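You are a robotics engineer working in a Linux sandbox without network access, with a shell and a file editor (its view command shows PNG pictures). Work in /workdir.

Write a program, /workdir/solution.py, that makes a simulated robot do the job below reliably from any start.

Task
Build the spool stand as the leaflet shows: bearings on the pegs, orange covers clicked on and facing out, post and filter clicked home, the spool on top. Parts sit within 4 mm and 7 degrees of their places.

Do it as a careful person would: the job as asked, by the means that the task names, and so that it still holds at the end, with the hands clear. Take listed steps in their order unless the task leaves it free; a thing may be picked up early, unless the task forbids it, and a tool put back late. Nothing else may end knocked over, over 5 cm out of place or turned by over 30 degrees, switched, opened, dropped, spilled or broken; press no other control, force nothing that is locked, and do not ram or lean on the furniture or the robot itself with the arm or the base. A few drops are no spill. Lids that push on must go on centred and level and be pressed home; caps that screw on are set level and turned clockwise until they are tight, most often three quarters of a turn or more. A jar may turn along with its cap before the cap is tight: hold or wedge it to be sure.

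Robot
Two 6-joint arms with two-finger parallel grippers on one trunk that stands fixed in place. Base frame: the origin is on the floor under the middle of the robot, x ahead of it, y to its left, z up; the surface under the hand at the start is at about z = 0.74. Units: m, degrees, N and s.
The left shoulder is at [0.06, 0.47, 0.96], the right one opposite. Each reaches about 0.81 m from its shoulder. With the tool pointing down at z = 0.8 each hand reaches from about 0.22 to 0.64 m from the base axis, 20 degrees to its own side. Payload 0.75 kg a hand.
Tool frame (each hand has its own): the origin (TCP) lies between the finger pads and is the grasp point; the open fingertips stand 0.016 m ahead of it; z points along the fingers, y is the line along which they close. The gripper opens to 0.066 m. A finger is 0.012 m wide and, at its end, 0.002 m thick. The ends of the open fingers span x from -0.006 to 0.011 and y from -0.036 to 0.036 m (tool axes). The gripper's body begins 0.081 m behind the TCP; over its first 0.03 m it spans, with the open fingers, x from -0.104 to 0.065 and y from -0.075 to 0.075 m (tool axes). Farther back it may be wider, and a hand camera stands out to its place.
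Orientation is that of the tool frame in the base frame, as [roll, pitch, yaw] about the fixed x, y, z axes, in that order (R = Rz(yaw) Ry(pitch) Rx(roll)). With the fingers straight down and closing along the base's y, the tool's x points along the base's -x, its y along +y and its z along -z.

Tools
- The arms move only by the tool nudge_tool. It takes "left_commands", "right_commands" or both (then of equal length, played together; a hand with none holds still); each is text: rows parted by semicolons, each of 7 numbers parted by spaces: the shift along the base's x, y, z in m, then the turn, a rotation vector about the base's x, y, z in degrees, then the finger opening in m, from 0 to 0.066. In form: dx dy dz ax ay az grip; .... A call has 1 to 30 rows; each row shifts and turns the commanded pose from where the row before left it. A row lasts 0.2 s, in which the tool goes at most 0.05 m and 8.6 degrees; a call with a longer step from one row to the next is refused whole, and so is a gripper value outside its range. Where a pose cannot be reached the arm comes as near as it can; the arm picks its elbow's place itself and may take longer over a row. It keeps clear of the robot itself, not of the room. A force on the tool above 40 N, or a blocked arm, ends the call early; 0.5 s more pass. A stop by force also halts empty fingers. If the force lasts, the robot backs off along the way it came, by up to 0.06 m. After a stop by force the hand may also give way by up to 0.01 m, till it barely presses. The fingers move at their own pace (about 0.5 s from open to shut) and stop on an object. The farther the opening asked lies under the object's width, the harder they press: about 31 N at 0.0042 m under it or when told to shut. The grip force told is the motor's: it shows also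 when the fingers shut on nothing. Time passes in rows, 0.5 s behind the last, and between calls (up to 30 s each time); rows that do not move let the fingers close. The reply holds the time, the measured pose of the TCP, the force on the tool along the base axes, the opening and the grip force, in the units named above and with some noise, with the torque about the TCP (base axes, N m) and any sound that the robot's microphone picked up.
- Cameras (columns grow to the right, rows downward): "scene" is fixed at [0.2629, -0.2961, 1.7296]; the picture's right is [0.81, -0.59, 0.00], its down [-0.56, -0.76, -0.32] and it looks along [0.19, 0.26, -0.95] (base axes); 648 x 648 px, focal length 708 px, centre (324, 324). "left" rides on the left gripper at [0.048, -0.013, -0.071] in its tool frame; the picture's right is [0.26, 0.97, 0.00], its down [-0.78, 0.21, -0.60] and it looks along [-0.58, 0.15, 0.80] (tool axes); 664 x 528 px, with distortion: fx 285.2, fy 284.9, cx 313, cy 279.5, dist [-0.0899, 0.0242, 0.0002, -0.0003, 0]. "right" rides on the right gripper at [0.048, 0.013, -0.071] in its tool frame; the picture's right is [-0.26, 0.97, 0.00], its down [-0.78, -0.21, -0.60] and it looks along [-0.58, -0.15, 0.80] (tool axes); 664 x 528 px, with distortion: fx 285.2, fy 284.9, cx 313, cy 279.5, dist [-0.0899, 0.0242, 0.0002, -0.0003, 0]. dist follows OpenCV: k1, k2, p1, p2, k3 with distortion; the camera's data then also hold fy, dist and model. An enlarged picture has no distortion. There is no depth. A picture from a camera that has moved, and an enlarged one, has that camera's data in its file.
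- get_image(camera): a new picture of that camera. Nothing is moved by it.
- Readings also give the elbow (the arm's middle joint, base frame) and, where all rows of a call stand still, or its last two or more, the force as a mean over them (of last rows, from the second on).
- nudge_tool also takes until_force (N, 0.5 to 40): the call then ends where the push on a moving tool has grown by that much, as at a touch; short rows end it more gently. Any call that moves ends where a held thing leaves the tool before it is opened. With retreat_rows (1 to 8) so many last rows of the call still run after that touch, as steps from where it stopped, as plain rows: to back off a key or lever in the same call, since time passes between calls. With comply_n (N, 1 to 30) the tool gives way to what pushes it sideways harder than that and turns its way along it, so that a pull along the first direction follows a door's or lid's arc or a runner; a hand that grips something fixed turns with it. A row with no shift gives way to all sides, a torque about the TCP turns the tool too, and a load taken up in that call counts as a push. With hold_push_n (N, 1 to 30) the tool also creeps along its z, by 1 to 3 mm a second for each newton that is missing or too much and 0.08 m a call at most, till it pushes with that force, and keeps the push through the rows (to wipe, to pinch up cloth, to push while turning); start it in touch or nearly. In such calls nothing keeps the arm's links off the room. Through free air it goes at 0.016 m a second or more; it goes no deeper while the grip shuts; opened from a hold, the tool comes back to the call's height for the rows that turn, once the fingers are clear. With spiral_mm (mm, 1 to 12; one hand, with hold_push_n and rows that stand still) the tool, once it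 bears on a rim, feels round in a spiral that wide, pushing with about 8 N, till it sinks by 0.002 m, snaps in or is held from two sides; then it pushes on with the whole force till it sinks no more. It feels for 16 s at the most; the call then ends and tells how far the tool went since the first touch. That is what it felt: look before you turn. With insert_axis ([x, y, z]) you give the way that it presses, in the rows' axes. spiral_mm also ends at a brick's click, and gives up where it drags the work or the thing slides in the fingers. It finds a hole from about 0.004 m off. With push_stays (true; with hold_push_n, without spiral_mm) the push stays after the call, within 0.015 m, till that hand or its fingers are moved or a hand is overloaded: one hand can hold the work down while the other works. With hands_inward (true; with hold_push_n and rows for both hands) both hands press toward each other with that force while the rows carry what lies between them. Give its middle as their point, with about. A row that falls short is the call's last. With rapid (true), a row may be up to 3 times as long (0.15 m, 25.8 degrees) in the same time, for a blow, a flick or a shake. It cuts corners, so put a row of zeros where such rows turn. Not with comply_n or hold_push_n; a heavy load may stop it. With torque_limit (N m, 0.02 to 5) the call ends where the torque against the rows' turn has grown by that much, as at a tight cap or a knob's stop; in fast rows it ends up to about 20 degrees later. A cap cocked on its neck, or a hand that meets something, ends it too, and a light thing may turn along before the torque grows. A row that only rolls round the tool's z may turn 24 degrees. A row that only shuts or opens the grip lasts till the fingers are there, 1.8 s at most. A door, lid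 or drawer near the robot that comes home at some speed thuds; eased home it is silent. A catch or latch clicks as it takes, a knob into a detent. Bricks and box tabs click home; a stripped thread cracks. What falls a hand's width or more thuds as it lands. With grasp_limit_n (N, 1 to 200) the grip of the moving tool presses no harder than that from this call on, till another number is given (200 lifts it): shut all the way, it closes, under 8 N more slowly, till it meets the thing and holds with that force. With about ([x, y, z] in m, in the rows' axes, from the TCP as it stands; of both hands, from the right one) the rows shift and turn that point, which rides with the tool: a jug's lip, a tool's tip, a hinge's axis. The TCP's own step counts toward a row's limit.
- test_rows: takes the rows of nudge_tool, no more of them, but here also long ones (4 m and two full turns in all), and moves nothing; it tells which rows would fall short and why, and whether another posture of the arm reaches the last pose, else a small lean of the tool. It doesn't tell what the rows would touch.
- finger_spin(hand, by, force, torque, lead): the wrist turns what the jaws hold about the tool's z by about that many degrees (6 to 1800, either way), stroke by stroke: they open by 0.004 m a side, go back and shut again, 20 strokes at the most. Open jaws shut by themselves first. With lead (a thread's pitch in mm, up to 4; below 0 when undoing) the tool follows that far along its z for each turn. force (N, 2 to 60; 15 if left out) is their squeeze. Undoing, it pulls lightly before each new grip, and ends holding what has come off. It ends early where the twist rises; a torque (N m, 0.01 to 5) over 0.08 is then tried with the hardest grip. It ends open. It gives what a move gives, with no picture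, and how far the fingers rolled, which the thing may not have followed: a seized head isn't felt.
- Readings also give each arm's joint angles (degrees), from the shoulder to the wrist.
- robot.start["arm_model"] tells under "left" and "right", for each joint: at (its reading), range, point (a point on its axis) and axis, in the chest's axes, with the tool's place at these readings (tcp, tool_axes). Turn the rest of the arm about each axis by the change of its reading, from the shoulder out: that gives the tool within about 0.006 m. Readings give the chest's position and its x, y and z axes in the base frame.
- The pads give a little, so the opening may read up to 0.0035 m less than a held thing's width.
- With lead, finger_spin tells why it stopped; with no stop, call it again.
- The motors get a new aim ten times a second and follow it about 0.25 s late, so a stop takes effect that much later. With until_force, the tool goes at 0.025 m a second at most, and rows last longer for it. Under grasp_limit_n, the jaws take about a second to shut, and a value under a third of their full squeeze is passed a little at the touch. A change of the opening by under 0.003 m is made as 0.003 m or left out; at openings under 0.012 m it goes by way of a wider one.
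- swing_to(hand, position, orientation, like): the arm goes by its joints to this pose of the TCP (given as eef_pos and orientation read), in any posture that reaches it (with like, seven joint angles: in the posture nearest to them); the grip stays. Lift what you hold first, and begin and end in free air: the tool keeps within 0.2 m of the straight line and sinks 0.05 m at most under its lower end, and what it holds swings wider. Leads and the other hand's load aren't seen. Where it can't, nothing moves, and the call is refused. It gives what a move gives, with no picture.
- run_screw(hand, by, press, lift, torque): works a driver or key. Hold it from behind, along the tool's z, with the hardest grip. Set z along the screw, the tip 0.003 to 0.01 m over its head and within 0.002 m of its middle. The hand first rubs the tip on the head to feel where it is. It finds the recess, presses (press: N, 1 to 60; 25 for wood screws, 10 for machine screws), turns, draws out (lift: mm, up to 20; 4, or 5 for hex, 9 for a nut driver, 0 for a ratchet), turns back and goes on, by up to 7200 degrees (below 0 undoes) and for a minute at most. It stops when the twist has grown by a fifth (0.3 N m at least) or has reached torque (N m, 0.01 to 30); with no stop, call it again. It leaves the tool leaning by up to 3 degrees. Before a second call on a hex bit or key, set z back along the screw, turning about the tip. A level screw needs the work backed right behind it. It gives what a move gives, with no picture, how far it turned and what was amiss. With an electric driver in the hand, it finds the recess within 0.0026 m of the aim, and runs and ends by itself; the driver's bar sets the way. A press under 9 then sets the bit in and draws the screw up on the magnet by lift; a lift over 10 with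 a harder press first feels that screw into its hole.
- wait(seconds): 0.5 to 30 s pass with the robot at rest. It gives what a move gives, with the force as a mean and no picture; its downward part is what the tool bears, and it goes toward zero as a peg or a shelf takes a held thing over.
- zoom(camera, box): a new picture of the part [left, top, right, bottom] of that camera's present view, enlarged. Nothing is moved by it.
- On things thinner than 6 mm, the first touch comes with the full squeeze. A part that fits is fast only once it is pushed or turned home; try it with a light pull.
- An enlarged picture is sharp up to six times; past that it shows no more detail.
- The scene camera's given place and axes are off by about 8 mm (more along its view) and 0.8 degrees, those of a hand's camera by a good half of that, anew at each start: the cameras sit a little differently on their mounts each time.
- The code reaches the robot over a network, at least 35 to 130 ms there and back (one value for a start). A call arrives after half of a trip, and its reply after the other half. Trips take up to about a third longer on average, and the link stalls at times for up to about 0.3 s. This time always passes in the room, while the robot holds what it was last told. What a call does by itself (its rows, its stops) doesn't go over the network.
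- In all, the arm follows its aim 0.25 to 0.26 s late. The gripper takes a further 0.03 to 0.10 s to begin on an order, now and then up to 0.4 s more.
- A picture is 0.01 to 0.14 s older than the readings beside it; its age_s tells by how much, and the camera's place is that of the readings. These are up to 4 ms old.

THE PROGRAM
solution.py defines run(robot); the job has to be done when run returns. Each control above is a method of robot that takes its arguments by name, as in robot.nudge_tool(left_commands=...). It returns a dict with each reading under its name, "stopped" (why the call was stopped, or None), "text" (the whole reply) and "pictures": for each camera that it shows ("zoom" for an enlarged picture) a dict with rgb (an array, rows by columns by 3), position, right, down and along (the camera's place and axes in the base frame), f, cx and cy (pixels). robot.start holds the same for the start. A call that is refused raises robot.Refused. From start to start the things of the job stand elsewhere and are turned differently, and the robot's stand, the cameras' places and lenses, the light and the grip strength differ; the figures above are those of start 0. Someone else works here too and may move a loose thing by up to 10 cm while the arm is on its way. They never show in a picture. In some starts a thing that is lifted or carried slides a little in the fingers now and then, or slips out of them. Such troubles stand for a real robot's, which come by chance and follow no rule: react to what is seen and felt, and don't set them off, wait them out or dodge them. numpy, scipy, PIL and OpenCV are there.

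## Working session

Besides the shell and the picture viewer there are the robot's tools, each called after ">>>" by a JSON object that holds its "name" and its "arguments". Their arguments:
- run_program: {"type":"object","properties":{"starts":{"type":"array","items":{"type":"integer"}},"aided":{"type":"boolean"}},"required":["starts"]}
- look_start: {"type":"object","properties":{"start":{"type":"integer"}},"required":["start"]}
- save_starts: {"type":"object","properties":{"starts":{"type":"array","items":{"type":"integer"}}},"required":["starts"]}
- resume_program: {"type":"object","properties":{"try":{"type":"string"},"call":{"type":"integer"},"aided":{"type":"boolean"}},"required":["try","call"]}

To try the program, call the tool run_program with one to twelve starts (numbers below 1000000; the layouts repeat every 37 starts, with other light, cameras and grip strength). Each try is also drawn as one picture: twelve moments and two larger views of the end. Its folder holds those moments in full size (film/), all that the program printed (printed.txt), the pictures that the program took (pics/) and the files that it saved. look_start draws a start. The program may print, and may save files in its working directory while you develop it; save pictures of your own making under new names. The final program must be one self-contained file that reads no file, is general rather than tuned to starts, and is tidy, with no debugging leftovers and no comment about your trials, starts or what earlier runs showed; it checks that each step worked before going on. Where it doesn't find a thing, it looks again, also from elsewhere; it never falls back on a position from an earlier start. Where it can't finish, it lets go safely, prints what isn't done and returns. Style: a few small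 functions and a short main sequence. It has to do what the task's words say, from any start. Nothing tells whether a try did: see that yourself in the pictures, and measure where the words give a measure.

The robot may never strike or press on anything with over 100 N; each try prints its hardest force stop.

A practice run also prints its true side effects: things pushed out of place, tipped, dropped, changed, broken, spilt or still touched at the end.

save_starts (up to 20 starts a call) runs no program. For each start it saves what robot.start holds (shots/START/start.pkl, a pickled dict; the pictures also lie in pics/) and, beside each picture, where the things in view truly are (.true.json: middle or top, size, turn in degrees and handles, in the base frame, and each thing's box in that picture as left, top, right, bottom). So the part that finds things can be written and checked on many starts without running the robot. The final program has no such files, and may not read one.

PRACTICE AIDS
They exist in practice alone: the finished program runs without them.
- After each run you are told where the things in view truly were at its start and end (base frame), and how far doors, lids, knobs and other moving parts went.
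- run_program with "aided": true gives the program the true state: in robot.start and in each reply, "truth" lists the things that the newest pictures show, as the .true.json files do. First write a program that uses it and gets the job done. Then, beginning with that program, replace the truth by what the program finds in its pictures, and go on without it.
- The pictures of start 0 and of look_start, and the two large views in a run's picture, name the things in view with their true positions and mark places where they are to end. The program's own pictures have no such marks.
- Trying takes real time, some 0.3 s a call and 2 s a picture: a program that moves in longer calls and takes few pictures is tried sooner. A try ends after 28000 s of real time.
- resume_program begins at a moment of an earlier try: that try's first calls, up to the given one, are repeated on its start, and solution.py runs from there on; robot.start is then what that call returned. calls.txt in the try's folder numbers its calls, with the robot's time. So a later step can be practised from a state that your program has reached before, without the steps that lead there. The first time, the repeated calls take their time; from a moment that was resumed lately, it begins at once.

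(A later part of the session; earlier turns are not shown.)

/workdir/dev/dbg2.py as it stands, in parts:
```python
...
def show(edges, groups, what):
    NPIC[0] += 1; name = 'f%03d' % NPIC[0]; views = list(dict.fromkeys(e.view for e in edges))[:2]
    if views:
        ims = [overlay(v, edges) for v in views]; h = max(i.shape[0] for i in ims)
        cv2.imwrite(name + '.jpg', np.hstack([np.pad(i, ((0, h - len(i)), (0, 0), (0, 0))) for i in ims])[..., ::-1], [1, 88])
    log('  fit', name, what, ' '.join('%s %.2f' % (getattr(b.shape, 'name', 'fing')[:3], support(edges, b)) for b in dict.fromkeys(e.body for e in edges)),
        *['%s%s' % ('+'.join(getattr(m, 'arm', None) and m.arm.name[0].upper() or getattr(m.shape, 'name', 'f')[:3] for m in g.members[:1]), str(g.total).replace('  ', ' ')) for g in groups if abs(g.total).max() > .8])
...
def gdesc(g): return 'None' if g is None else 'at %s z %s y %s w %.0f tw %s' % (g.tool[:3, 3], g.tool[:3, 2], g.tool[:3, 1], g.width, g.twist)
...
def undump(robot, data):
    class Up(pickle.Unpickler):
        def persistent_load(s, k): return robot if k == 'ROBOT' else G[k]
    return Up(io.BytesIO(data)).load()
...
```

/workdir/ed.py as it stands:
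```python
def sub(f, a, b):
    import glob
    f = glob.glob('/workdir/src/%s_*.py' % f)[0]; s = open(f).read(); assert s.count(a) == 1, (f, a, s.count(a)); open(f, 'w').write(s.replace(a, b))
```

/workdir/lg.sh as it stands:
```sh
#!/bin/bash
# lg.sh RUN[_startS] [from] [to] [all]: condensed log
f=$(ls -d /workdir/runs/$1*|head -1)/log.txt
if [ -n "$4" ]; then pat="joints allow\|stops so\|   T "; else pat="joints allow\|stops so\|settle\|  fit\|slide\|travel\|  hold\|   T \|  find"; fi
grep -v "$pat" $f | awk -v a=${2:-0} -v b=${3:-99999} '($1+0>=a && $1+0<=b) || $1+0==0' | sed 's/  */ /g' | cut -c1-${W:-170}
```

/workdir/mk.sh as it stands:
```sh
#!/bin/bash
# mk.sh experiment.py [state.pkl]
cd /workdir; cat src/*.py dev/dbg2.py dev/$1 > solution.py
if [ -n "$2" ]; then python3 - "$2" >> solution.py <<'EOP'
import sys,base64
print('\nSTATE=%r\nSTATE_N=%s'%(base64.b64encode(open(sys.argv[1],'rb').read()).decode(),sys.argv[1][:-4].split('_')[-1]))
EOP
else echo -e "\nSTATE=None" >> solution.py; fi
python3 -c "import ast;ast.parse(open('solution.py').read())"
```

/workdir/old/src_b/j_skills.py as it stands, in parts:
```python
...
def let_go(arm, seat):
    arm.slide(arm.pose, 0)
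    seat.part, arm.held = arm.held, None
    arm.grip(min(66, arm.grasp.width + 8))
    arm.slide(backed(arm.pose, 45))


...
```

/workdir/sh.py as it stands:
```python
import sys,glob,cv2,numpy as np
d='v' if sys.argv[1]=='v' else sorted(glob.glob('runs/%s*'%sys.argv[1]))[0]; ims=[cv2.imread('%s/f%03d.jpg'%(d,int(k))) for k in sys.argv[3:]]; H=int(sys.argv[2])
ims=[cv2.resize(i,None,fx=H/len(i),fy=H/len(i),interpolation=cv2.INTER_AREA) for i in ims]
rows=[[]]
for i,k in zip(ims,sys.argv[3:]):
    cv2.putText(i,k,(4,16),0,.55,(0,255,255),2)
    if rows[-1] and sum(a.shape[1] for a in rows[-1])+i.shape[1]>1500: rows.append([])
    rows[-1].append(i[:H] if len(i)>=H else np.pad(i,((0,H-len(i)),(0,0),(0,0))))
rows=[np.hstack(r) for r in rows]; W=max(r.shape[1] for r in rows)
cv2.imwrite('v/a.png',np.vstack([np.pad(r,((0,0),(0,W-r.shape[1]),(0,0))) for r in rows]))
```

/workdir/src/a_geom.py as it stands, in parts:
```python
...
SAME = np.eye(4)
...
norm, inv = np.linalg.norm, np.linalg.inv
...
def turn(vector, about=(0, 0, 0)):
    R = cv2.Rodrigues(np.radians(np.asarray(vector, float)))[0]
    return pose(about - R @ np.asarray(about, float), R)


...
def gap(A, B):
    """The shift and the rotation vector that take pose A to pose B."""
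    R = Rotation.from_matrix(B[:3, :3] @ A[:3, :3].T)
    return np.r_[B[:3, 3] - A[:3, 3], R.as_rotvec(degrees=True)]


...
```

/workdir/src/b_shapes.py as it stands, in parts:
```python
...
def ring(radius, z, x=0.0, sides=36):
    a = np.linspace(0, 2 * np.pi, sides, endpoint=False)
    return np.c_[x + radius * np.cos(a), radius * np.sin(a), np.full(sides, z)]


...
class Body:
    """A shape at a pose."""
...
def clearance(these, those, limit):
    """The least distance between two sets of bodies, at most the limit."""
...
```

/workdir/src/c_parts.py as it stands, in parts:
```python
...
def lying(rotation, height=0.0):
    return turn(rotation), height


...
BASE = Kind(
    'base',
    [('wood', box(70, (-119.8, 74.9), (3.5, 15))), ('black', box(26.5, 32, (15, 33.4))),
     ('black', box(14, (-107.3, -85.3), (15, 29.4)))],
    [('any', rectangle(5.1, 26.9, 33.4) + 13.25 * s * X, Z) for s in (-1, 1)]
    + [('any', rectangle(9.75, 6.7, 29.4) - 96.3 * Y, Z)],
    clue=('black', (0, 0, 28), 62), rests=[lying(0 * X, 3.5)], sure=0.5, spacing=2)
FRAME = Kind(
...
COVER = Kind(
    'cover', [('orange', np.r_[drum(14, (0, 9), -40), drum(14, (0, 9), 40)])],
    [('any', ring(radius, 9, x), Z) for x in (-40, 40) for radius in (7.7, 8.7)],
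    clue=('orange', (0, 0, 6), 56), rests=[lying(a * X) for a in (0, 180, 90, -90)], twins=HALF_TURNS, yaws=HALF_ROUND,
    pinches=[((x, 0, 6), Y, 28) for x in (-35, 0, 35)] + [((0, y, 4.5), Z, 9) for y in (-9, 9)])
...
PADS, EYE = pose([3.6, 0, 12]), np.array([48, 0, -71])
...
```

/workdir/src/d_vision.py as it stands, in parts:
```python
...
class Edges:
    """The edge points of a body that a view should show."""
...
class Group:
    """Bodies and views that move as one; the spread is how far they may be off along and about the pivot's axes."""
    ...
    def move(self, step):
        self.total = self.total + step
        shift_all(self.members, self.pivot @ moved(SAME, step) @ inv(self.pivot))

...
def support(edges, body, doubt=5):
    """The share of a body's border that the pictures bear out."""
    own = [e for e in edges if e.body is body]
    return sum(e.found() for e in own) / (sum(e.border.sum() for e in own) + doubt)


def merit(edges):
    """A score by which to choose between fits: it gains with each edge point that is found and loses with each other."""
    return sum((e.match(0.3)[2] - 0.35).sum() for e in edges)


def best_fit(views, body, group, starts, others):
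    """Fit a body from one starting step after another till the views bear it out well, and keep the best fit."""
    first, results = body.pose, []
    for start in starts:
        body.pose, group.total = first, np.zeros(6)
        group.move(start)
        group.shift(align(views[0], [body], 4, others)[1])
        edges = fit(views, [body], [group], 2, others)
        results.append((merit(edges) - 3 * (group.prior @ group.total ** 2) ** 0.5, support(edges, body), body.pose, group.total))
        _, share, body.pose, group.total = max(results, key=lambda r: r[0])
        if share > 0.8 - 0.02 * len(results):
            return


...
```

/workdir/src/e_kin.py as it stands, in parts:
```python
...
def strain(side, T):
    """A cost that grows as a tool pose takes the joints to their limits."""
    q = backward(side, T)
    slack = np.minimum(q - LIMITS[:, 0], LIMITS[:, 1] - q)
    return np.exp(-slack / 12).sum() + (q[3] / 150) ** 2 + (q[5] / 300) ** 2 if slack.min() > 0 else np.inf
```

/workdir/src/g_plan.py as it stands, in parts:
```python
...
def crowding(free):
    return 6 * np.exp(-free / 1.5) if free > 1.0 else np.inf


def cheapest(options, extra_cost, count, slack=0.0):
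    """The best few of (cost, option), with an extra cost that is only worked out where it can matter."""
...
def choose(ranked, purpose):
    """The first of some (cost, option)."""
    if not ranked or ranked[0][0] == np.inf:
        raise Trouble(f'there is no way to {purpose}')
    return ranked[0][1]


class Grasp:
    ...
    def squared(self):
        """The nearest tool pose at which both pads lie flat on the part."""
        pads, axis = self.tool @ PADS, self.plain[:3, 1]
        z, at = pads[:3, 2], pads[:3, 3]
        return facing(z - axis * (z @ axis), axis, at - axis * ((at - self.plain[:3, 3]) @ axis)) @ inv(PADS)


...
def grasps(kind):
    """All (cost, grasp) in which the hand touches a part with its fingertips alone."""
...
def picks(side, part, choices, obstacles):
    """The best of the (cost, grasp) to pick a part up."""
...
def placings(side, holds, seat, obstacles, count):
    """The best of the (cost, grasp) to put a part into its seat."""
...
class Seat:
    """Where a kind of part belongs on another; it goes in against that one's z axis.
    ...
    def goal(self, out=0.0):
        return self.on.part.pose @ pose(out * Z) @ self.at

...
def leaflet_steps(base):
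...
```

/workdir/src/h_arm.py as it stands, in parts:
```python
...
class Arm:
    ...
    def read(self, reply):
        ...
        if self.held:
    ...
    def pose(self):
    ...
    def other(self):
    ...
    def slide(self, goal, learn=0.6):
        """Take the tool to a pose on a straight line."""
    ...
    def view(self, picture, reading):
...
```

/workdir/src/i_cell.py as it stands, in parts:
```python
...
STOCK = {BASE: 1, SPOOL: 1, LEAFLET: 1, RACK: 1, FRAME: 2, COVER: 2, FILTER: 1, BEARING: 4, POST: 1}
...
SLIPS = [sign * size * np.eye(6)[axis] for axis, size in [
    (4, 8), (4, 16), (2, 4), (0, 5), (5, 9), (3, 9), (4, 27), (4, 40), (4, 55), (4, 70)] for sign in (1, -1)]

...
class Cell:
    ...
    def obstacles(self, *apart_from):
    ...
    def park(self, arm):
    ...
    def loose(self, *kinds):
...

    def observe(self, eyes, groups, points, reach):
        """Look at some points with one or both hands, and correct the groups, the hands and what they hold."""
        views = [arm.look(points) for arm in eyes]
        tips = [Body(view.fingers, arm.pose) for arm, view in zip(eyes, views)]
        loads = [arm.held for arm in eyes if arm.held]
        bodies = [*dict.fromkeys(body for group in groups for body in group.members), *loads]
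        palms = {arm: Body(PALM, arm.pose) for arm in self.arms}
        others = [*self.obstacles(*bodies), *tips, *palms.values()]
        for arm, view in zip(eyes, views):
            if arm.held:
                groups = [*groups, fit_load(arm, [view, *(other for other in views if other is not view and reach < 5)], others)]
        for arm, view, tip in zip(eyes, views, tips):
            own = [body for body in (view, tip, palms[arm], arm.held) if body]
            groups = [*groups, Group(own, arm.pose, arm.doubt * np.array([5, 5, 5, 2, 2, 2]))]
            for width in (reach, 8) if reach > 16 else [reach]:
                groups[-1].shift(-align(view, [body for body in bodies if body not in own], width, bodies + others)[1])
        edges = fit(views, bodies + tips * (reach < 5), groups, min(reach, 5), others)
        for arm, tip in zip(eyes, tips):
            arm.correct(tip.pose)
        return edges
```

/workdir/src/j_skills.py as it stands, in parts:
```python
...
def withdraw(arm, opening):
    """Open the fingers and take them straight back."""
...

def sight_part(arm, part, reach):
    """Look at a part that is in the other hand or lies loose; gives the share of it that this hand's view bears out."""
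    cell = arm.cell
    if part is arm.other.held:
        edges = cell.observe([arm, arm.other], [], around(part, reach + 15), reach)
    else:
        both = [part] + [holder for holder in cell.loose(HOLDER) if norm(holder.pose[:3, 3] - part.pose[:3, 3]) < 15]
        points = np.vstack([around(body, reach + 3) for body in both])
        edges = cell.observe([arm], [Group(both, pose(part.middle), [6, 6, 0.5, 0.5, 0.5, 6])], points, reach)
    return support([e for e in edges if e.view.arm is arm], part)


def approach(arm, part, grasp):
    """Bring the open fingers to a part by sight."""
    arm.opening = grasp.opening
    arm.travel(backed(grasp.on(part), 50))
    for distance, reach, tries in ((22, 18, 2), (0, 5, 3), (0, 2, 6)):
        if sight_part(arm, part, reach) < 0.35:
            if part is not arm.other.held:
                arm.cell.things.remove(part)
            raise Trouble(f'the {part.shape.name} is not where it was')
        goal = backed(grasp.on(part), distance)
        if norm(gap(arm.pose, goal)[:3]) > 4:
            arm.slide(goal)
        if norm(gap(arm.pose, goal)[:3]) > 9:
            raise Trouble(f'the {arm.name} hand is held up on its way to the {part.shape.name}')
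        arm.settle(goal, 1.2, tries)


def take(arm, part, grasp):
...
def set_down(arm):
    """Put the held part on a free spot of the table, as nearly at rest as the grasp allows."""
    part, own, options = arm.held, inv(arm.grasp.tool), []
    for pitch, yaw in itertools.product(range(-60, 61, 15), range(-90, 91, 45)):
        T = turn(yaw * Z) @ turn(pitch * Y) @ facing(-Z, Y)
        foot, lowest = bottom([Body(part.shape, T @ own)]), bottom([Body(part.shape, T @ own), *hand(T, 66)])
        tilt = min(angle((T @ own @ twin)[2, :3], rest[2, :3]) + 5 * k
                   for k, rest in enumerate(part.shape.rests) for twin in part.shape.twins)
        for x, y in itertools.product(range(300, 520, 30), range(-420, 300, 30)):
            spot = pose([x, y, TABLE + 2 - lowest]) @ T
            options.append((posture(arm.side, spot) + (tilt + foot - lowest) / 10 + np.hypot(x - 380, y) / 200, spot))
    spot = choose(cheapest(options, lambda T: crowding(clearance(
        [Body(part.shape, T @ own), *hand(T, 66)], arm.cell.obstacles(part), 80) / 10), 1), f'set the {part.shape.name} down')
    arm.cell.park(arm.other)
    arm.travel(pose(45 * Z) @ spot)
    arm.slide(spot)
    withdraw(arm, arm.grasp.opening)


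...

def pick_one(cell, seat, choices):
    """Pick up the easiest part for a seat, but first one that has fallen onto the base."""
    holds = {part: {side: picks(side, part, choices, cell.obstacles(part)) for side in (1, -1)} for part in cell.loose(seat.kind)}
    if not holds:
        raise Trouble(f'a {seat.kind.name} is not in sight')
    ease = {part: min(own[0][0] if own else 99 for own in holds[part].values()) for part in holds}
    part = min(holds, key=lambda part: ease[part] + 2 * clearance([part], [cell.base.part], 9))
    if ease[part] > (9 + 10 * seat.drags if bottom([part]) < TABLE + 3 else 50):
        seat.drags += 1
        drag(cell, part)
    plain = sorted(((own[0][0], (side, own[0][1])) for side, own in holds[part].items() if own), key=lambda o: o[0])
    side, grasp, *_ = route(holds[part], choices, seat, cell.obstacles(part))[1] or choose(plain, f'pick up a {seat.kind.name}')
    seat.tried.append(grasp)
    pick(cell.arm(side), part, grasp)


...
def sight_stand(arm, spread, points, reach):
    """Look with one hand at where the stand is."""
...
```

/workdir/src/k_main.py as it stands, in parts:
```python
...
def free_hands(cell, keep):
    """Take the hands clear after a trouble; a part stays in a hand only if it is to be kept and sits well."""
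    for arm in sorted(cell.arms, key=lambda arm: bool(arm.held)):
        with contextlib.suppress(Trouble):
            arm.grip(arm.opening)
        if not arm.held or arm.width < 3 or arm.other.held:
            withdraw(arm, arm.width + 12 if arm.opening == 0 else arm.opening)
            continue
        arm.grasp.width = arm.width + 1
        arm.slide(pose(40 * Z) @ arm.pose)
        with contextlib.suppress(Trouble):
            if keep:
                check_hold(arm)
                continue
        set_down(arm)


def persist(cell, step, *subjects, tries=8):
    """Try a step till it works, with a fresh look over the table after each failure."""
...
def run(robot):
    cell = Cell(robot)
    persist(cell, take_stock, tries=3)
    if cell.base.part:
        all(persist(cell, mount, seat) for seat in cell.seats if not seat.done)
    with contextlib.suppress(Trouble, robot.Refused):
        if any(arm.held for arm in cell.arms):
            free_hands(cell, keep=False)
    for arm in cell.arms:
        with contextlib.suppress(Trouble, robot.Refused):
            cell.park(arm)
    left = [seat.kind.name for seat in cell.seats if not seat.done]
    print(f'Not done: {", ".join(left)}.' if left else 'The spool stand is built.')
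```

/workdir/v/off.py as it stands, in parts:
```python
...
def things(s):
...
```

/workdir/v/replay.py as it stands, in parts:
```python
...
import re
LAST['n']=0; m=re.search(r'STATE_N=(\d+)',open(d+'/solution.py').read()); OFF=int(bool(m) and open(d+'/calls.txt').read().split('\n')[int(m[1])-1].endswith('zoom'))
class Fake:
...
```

View /workdir/v/a.png

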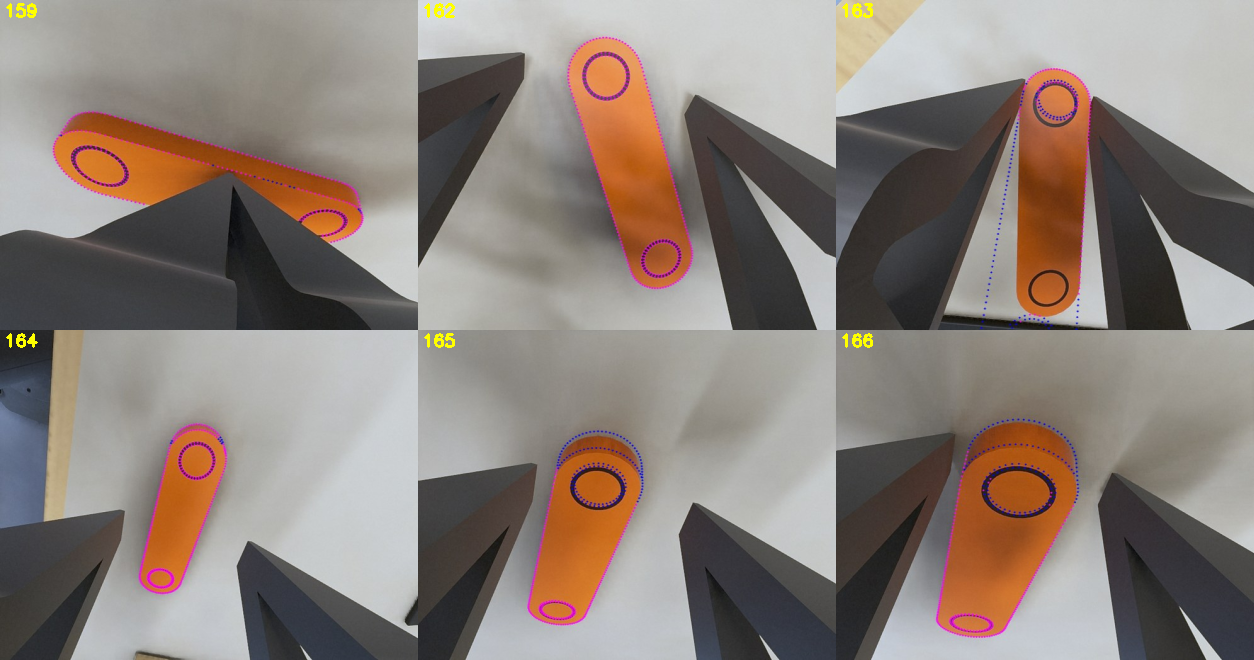

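```bash
cd /workdir && cp -r src old/src_h1 && python3 - <<'EOF'
from ed import sub
sub('c', "rests=[lying(0 * X, 3.5)], sure=0.5, spacing=2)", "rests=[lying(0 * X, 3.5)], pinches=[((0, 0, 28), X, 53)], depths=[4], sure=0.5, spacing=2)")
sub('d', "if share > 0.8 - 0.02 * len(results):", "if share > 0.8 - 0.013 * len(results):")
sub('i', "(4, 8), (4, 16), (2, 4), (0, 5), (5, 9), (3, 9), (4, 27), (4, 40), (4, 55), (4, 70)]", "(4, 8), (4, 16), (2, 4), (0, 5), (4, 27), (4, 40), (5, 9), (3, 9), (4, 55), (4, 70)]")
sub('j', """            if part is not arm.other.held:
                arm.cell.things.remove(part)
""", """            arm.cell.forget(part)
""")
sub('j', """    arm.slide(spot)
    withdraw(arm, arm.grasp.opening)
""", """    arm.slide(spot)
    let_go(arm, arm.grasp.opening)
""")
sub('j', '''def sight_part(arm''', '''def let_go(arm, opening):
    """Withdraw; a part that comes loose by that may tip over and has to be found anew."""
    part = arm.held
    withdraw(arm, opening)
    arm.cell.forget(part)


def sight_part(arm''')
sub('k', "            withdraw(arm, arm.width + 12 if arm.opening == 0 else arm.opening)", "            let_go(arm, arm.width + 12 if arm.opening == 0 else arm.opening)")
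sub('i', '''    def observe(self''', '''    def forget(self, part):
        if part in self.loose(*STOCK):
            self.things.remove(part)

    def observe(self''')
s=open('src/g_plan.py').read()
s+='''

def hardest_step(at, obstacles):
    """The cost of the seat that is hardest to reach with the base at this pose."""
    base = Seat(BASE, None, SAME)
    base.part = Body(BASE, at)
    bodies, costs = [base.part, *obstacles], []
    for seat in leaflet_steps(base):
        costs.append(min((cost for side in (1, -1) for cost, _ in placings(side, grasps(seat.kind), seat, bodies, 1)), default=99))
        seat.part = Body(seat.kind, seat.goal())
        bodies.append(seat.part)
    return max(costs)


def handy_place(base, obstacles):
    """Where the base should stand: where it is, or up to 32 mm from there if that brings its seats within reach."""
    if hardest_step(base.pose, obstacles) < 4:
        return base.pose
    options = []
    for way, yaw in itertools.product([0 * X, *ring(32, 0, sides=8)], (0, -15, 15)):
        T = pose(way) @ turn(yaw * Z, base.middle) @ base.pose
        options.append((crowding(clearance([Body(BASE, T)], obstacles, 50) / 5) + abs(yaw) / 50, T))
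    best = cheapest(options, lambda T: hardest_step(T, obstacles), 1)
    return best[0][1] if best else base.pose
'''
open('src/g_plan.py','w').write(s)
sub('j', '''def pick_one(cell''', '''def slide_base(cell, goal):
    """Slide the empty base over the table by its block."""
    base = cell.base.part
    if norm(gap(base.pose, goal)) < 8:
        return
    options = [(cost + strain(side, goal @ grasp.tool), (cell.arm(side), grasp))
               for side in (1, -1) for cost, grasp in picks(side, base, grasps(BASE), cell.obstacles(base))]
    arm, grasp = choose(sorted(options, key=lambda o: o[0]), 'slide the base')
    cell.park(arm.other)
    take(arm, base, grasp)
    arm.held, base.pose = None, goal
    arm.slide(pose(Z) @ goal @ grasp.tool, 0)
    withdraw(arm, 66)
    sight_stand(arm, 8, None, 20)


def pick_one(cell''')
sub('k', """    if cell.base.part:
""", """    if cell.base.part:
        persist(cell, slide_base, handy_place(cell.base.part, cell.obstacles(cell.base.part)), tries=3)
""")
EOF
cd v && export OMP_NUM_THREADS=1 OPENBLAS_NUM_THREADS=1 && cat > t36.py <<'EOF'
import sys,glob,time,re
for f in sorted(glob.glob('/workdir/src/*.py'))+['/workdir/dev/dbg2.py']: exec(open(f).read())
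seen={}
for f in sorted(glob.glob('/workdir/runs/04*/state_survey_*.pkl')):
    s=int(f.split('start')[1].split('/')[0]); n=int(f.split('_')[-1][:-4])
    if n<120: seen[s]=f
for s,f in sorted(seen.items()):
    if sys.argv[1:] and str(s) not in sys.argv[1:]: continue
    c=undump(None,open(f,'rb').read()); b=c.base.part
    if not b: continue
    t=time.time(); o=c.obstacles(b); h=hardest_step(b.pose,o); T=handy_place(b,o)
    print(s,b.pose[:2,3].round(),'%.1f'%h,gap(b.pose,T),'%.1f'%hardest_step(T,o),'%.0fs'%(time.time()-t),flush=True)
    if h>4:
        for side in (1,-1): print(side,[(round(c,1),gdesc(g)) for c,g in picks(side,b,grasps(BASE),o)[:2]])
EOF
python3 t36.py 23 14 > t36a.txt 2>&1 & python3 t36.py 0 3 5 6 12 15 17 18 19 20 21 22 24 25 26; wait; cat t36a.txt; python3 replay.py 045_start24 163
```

```text
0 [ 527. -199.] 2.2 [0. 0. 0. 0. 0. 0.] 2.2 11s
3 [ 459. -299.] 2.1 [0. 0. 0. 0. 0. 0.] 2.1 11s
5 [ 469. -134.] 2.4 [0. 0. 0. 0. 0. 0.] 2.4 15s
6 [ 508. -252.] 1.7 [0. 0. 0. 0. 0. 0.] 1.7 7s
12 [ 471. -232.] 2.1 [0. 0. 0. 0. 0. 0.] 2.1 12s
15 [ 502. -208.] 2.3 [0. 0. 0. 0. 0. 0.] 2.3 10s
17 [ 481. -310.] 2.2 [0. 0. 0. 0. 0. 0.] 2.2 9s
18 [ 401. -234.] 2.1 [0. 0. 0. 0. 0. 0.] 2.1 10s
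19 [ 500. -186.] 3.2 [0. 0. 0. 0. 0. 0.] 3.2 12s
20 [ 506. -191.] 2.2 [0. 0. 0. 0. 0. 0.] 2.2 9s
21 [ 446. -123.] 2.2 [0. 0. 0. 0. 0. 0.] 2.2 12s
22 [ 461. -190.] 1.7 [0. 0. 0. 0. 0. 0.] 1.7 8s
24 [ 467. -176.] 2.2 [0. 0. 0. 0. 0. 0.] 2.2 10s
25 [ 548. -325.] 1.8 [0. 0. 0. 0. 0. 0.] 1.8 7s
26 [ 425. -221.] 2.1 [0. 0. 0. 0. 0. 0.] 2.1 11s
14 [ 558. -145.] 6.4 [-28.4 -23.3   0.   -0.   -0.   15. ] 2.3 78s
1 [(np.float64(1.3), 'at [ 0.   0.4 40.5] z [ 0.   0.3 -1. ] y [-1.  0.  0.] w 53 tw 0'), (np.float64(1.4), 'at [ 0.  -6.6 38.7] z [ 0.   0.3 -1. ] y [1. 0. 0.] w 53 tw 0')]
-1 []
23 [ 579. -137.] 99.0 [-28.5 -22.2   0.   -0.    0.   15. ] 3.8 92s
1 [(np.float64(1.6), 'at [ 0.  -2.9 40.2] z [ 0.   0.5 -0.9] y [-1.  0.  0.] w 53 tw 0'), (np.float64(1.7), 'at [ 0.  -9.1 36.6] z [ 0.   0.5 -0.9] y [1. 0. 0.] w 53 tw 0')]
-1 []
   0     0   fit f163  cov 0.00 cov[ -0.4  0.  -2.  0.6 -25.9 -0.3]
   0     0 hold at [23.5  0.1 11.8] z [ 0.8 -0.  -0.6] y [-0. -1. -0.] w 28 tw 0
   0     0 MISS [-170.5   27.4  334.2   -2.2  -96.5 -104.1]
```

```bash
cd /workdir/v && export OMP_NUM_THREADS=1 OPENBLAS_NUM_THREADS=1 && sed -i "s/OFF=int(bool(m) and /OFF=int(bool(m) and not glob.glob(d+'\/sur_0_*') and /" replay.py && python3 replay.py 045_start24 163 && cd .. && python3 sh.py v 400 163; cat v/reg.py v/regcmp.py; W=220 ./lg.sh 044_start19 743 960 | grep -v "grip\|offsets\|MISS" | cut -c1-250
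```

```text
   0     0   fit f163  cov 0.58 cov[ -2.7 -0.  -3.9  1.6 -25.  -1.2]
   0     0 hold at [26.1  0.3 12.9] z [ 0.8 -0.  -0.6] y [-0. -1. -0.] w 28 tw 0
   0     0 MISS [-168.4   27.   332.2   -4.2  -96.4 -103.6]
# reg.py SRC OUT stride RUNS...: replay sampled observes
import sys,os,glob,json,re
src,out,stride=sys.argv[1:4]; runs=sys.argv[4:]
os.chdir('/workdir/v')
for f in sorted(glob.glob('/workdir/%s/*.py'%src)): exec(open(f).read())
h=open('/workdir/dev/dbg2.py').read(); h=h[:h.index("wrap(None, 'recognise'")]; exec(h)
LOG=open(os.devnull,'w'); LAST['replay']=1; LAST['n']=0
def show(*a): pass
class Fake:
    def __init__(s,d,k): s.k=k; s.files=sorted(glob.glob(d+'/pics/*_zoom.json'),key=lambda f:int(os.path.basename(f).split('_')[0]))
    def zoom(s,**kw):
        f=s.files[s.k]; s.k+=1; p=json.load(open(f)); p['rgb']=cv2.imread(f[:-4]+'png')[...,::-1]; return {'pictures':{'zoom':p}}
res={}
for r in runs:
    r,*ns=r.split(':'); d=glob.glob('/workdir/runs/%s'%r)[0]; fs=sorted(glob.glob(d+'/obs_*'))
    fs=[f for f in fs if os.path.basename(f).split('_')[1].lstrip('0') in ns[0].split(',')] if ns else fs[::int(stride)]
    for f in fs:
        cell,a=undump(Fake(d,int(os.path.basename(f).split('_')[2])),open(f,'rb').read()); t=time.process_time()
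        edges=cell.observe(*a); held=[arm for arm in a[0] if arm.held]
        res[r,os.path.basename(f).split('_')[1]]=dict(t=time.process_time()-t,reach=a[3],sup=[(getattr(e.body.shape,'name','fin')[:3],e.view.arm.name[0],round(support([e],e.body),2)) for e in edges if not held or e.body is held[0].held],
            tool=held[0].grasp.tool if held else SAME, rel=inv(cell.base.part.pose)@a[0][0].pose)
pickle.dump(res,open(out,'wb'))
import sys,pickle,glob
exec(open('/workdir/src/a_geom.py').read()); np.set_printoptions(suppress=True,precision=1,linewidth=220)
A,B=[pickle.load(open('/workdir/v/'+f,'rb')) for f in sys.argv[1:3]]
print(len(A),'time',sum(a['t'] for a in A.values()),sum(a['t'] for a in B.values()))
for k in A:
    a,b=A[k],B[k]; d=gap(a['tool'],b['tool']); e=gap(a['rel'],b['rel'])
    if norm(d)>2 or norm(e)>2.5 or len(sys.argv)>3: print(k[0][-7:],k[1],a['reach'],'tool %.1f %.1f'%(norm(d[:3]),norm(d[3:])),'rel %.1f'%norm(e),' '.join('%s%s%.2f'%s for s in a['sup'][:4]),'|',' '.join('%s%s%.2f'%s for s in b['sup'][:4]))
 747 2 TROUBLE the cover has not stayed in its seat < check_seated < experiment
 779 9 recognise cover [ 541. -185. 760.] -> 0.93 [ 535. -183. 769.] up [0. 1. 0.] x [0. 1.]
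 779 9 SURVEY base[ 498. -164. 758.] choc[ 443. -325. 750.] spoo[ 443. -325. 817.] leaf[ 711. -115. 872.] rack[522. 113. 746.] filt[ 392. -457. 751.] hold[ 310. -192. 750.] post[ 311. -192. 780.] cove[ 535. -183. 769.]
 779 12 DRAG [ 534.8 -183.3 769. ]
 794 37 TROUBLE the cover had to be dragged within reach first < drag < drag
 824 42 SURVEY base[ 498. -164. 758.] choc[ 443. -325. 750.] spoo[ 443. -325. 817.] leaf[ 711. -115. 872.] rack[522. 113. 746.] filt[ 392. -457. 751.] hold[ 310. -192. 750.] post[ 311. -192. 780.] cove[ 540. -184. 769.]
 824 44 DRAG [ 540. -183.8 769. ]
 829 68 TROUBLE the cover is not where it was < approach < drag
 877 87 recognise cover [ 551. -183. 760.] -> 0.96 [ 551. -183. 760.] up [ 0. 0. -1.] x [0.1 1. ]
 877 87 SURVEY base[ 498. -164. 758.] choc[ 443. -325. 750.] spoo[ 443. -325. 817.] leaf[ 711. -115. 872.] rack[521. 113. 746.] filt[ 392. -457. 751.] hold[ 310. -192. 750.] post[ 311. -192. 780.] cove[ 551. -183. 760.]
 877 90 DRAG [ 551.1 -183.1 759.5]
 897 115 TROUBLE the cover had to be dragged within reach first < drag < drag
 929 125 recognise cover [ 549. -234. 760.] -> 0.96 [ 550. -235. 760.] up [ 0. 0. -1.] x [-0. 1.]
 929 125 SURVEY base[ 498. -165. 758.] choc[ 443. -325. 750.] spoo[ 443. -325. 817.] leaf[ 711. -115. 872.] rack[522. 113. 746.] filt[ 392. -458. 751.] hold[ 310. -192. 750.] post[ 311. -192. 780.] cove[ 550. -235. 760.]
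 929 132 route cover 9.7 1 at [-38.6 0. -7. ] z [0. 0. 1.] y [0. 1. 0.] w 28 tw 0 => at [ 8.7 15.1 4.5] z [-1. -0.3 0. ] y [0. 0. 1.] w 9 tw 0
 942 136 route cover 7.2 1 at [-38.7 0. -6.7] z [-0. -0. 1.] y [-0. 1. 0.] w 28 tw 0 => at [ 8.7 15.1 4.5] z [-1. -0.3 0. ] y [0. 0. 1.] w 9 tw 0
```

View /workdir/v/a.png

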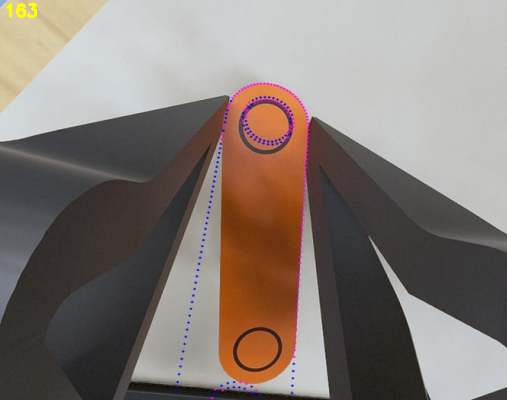

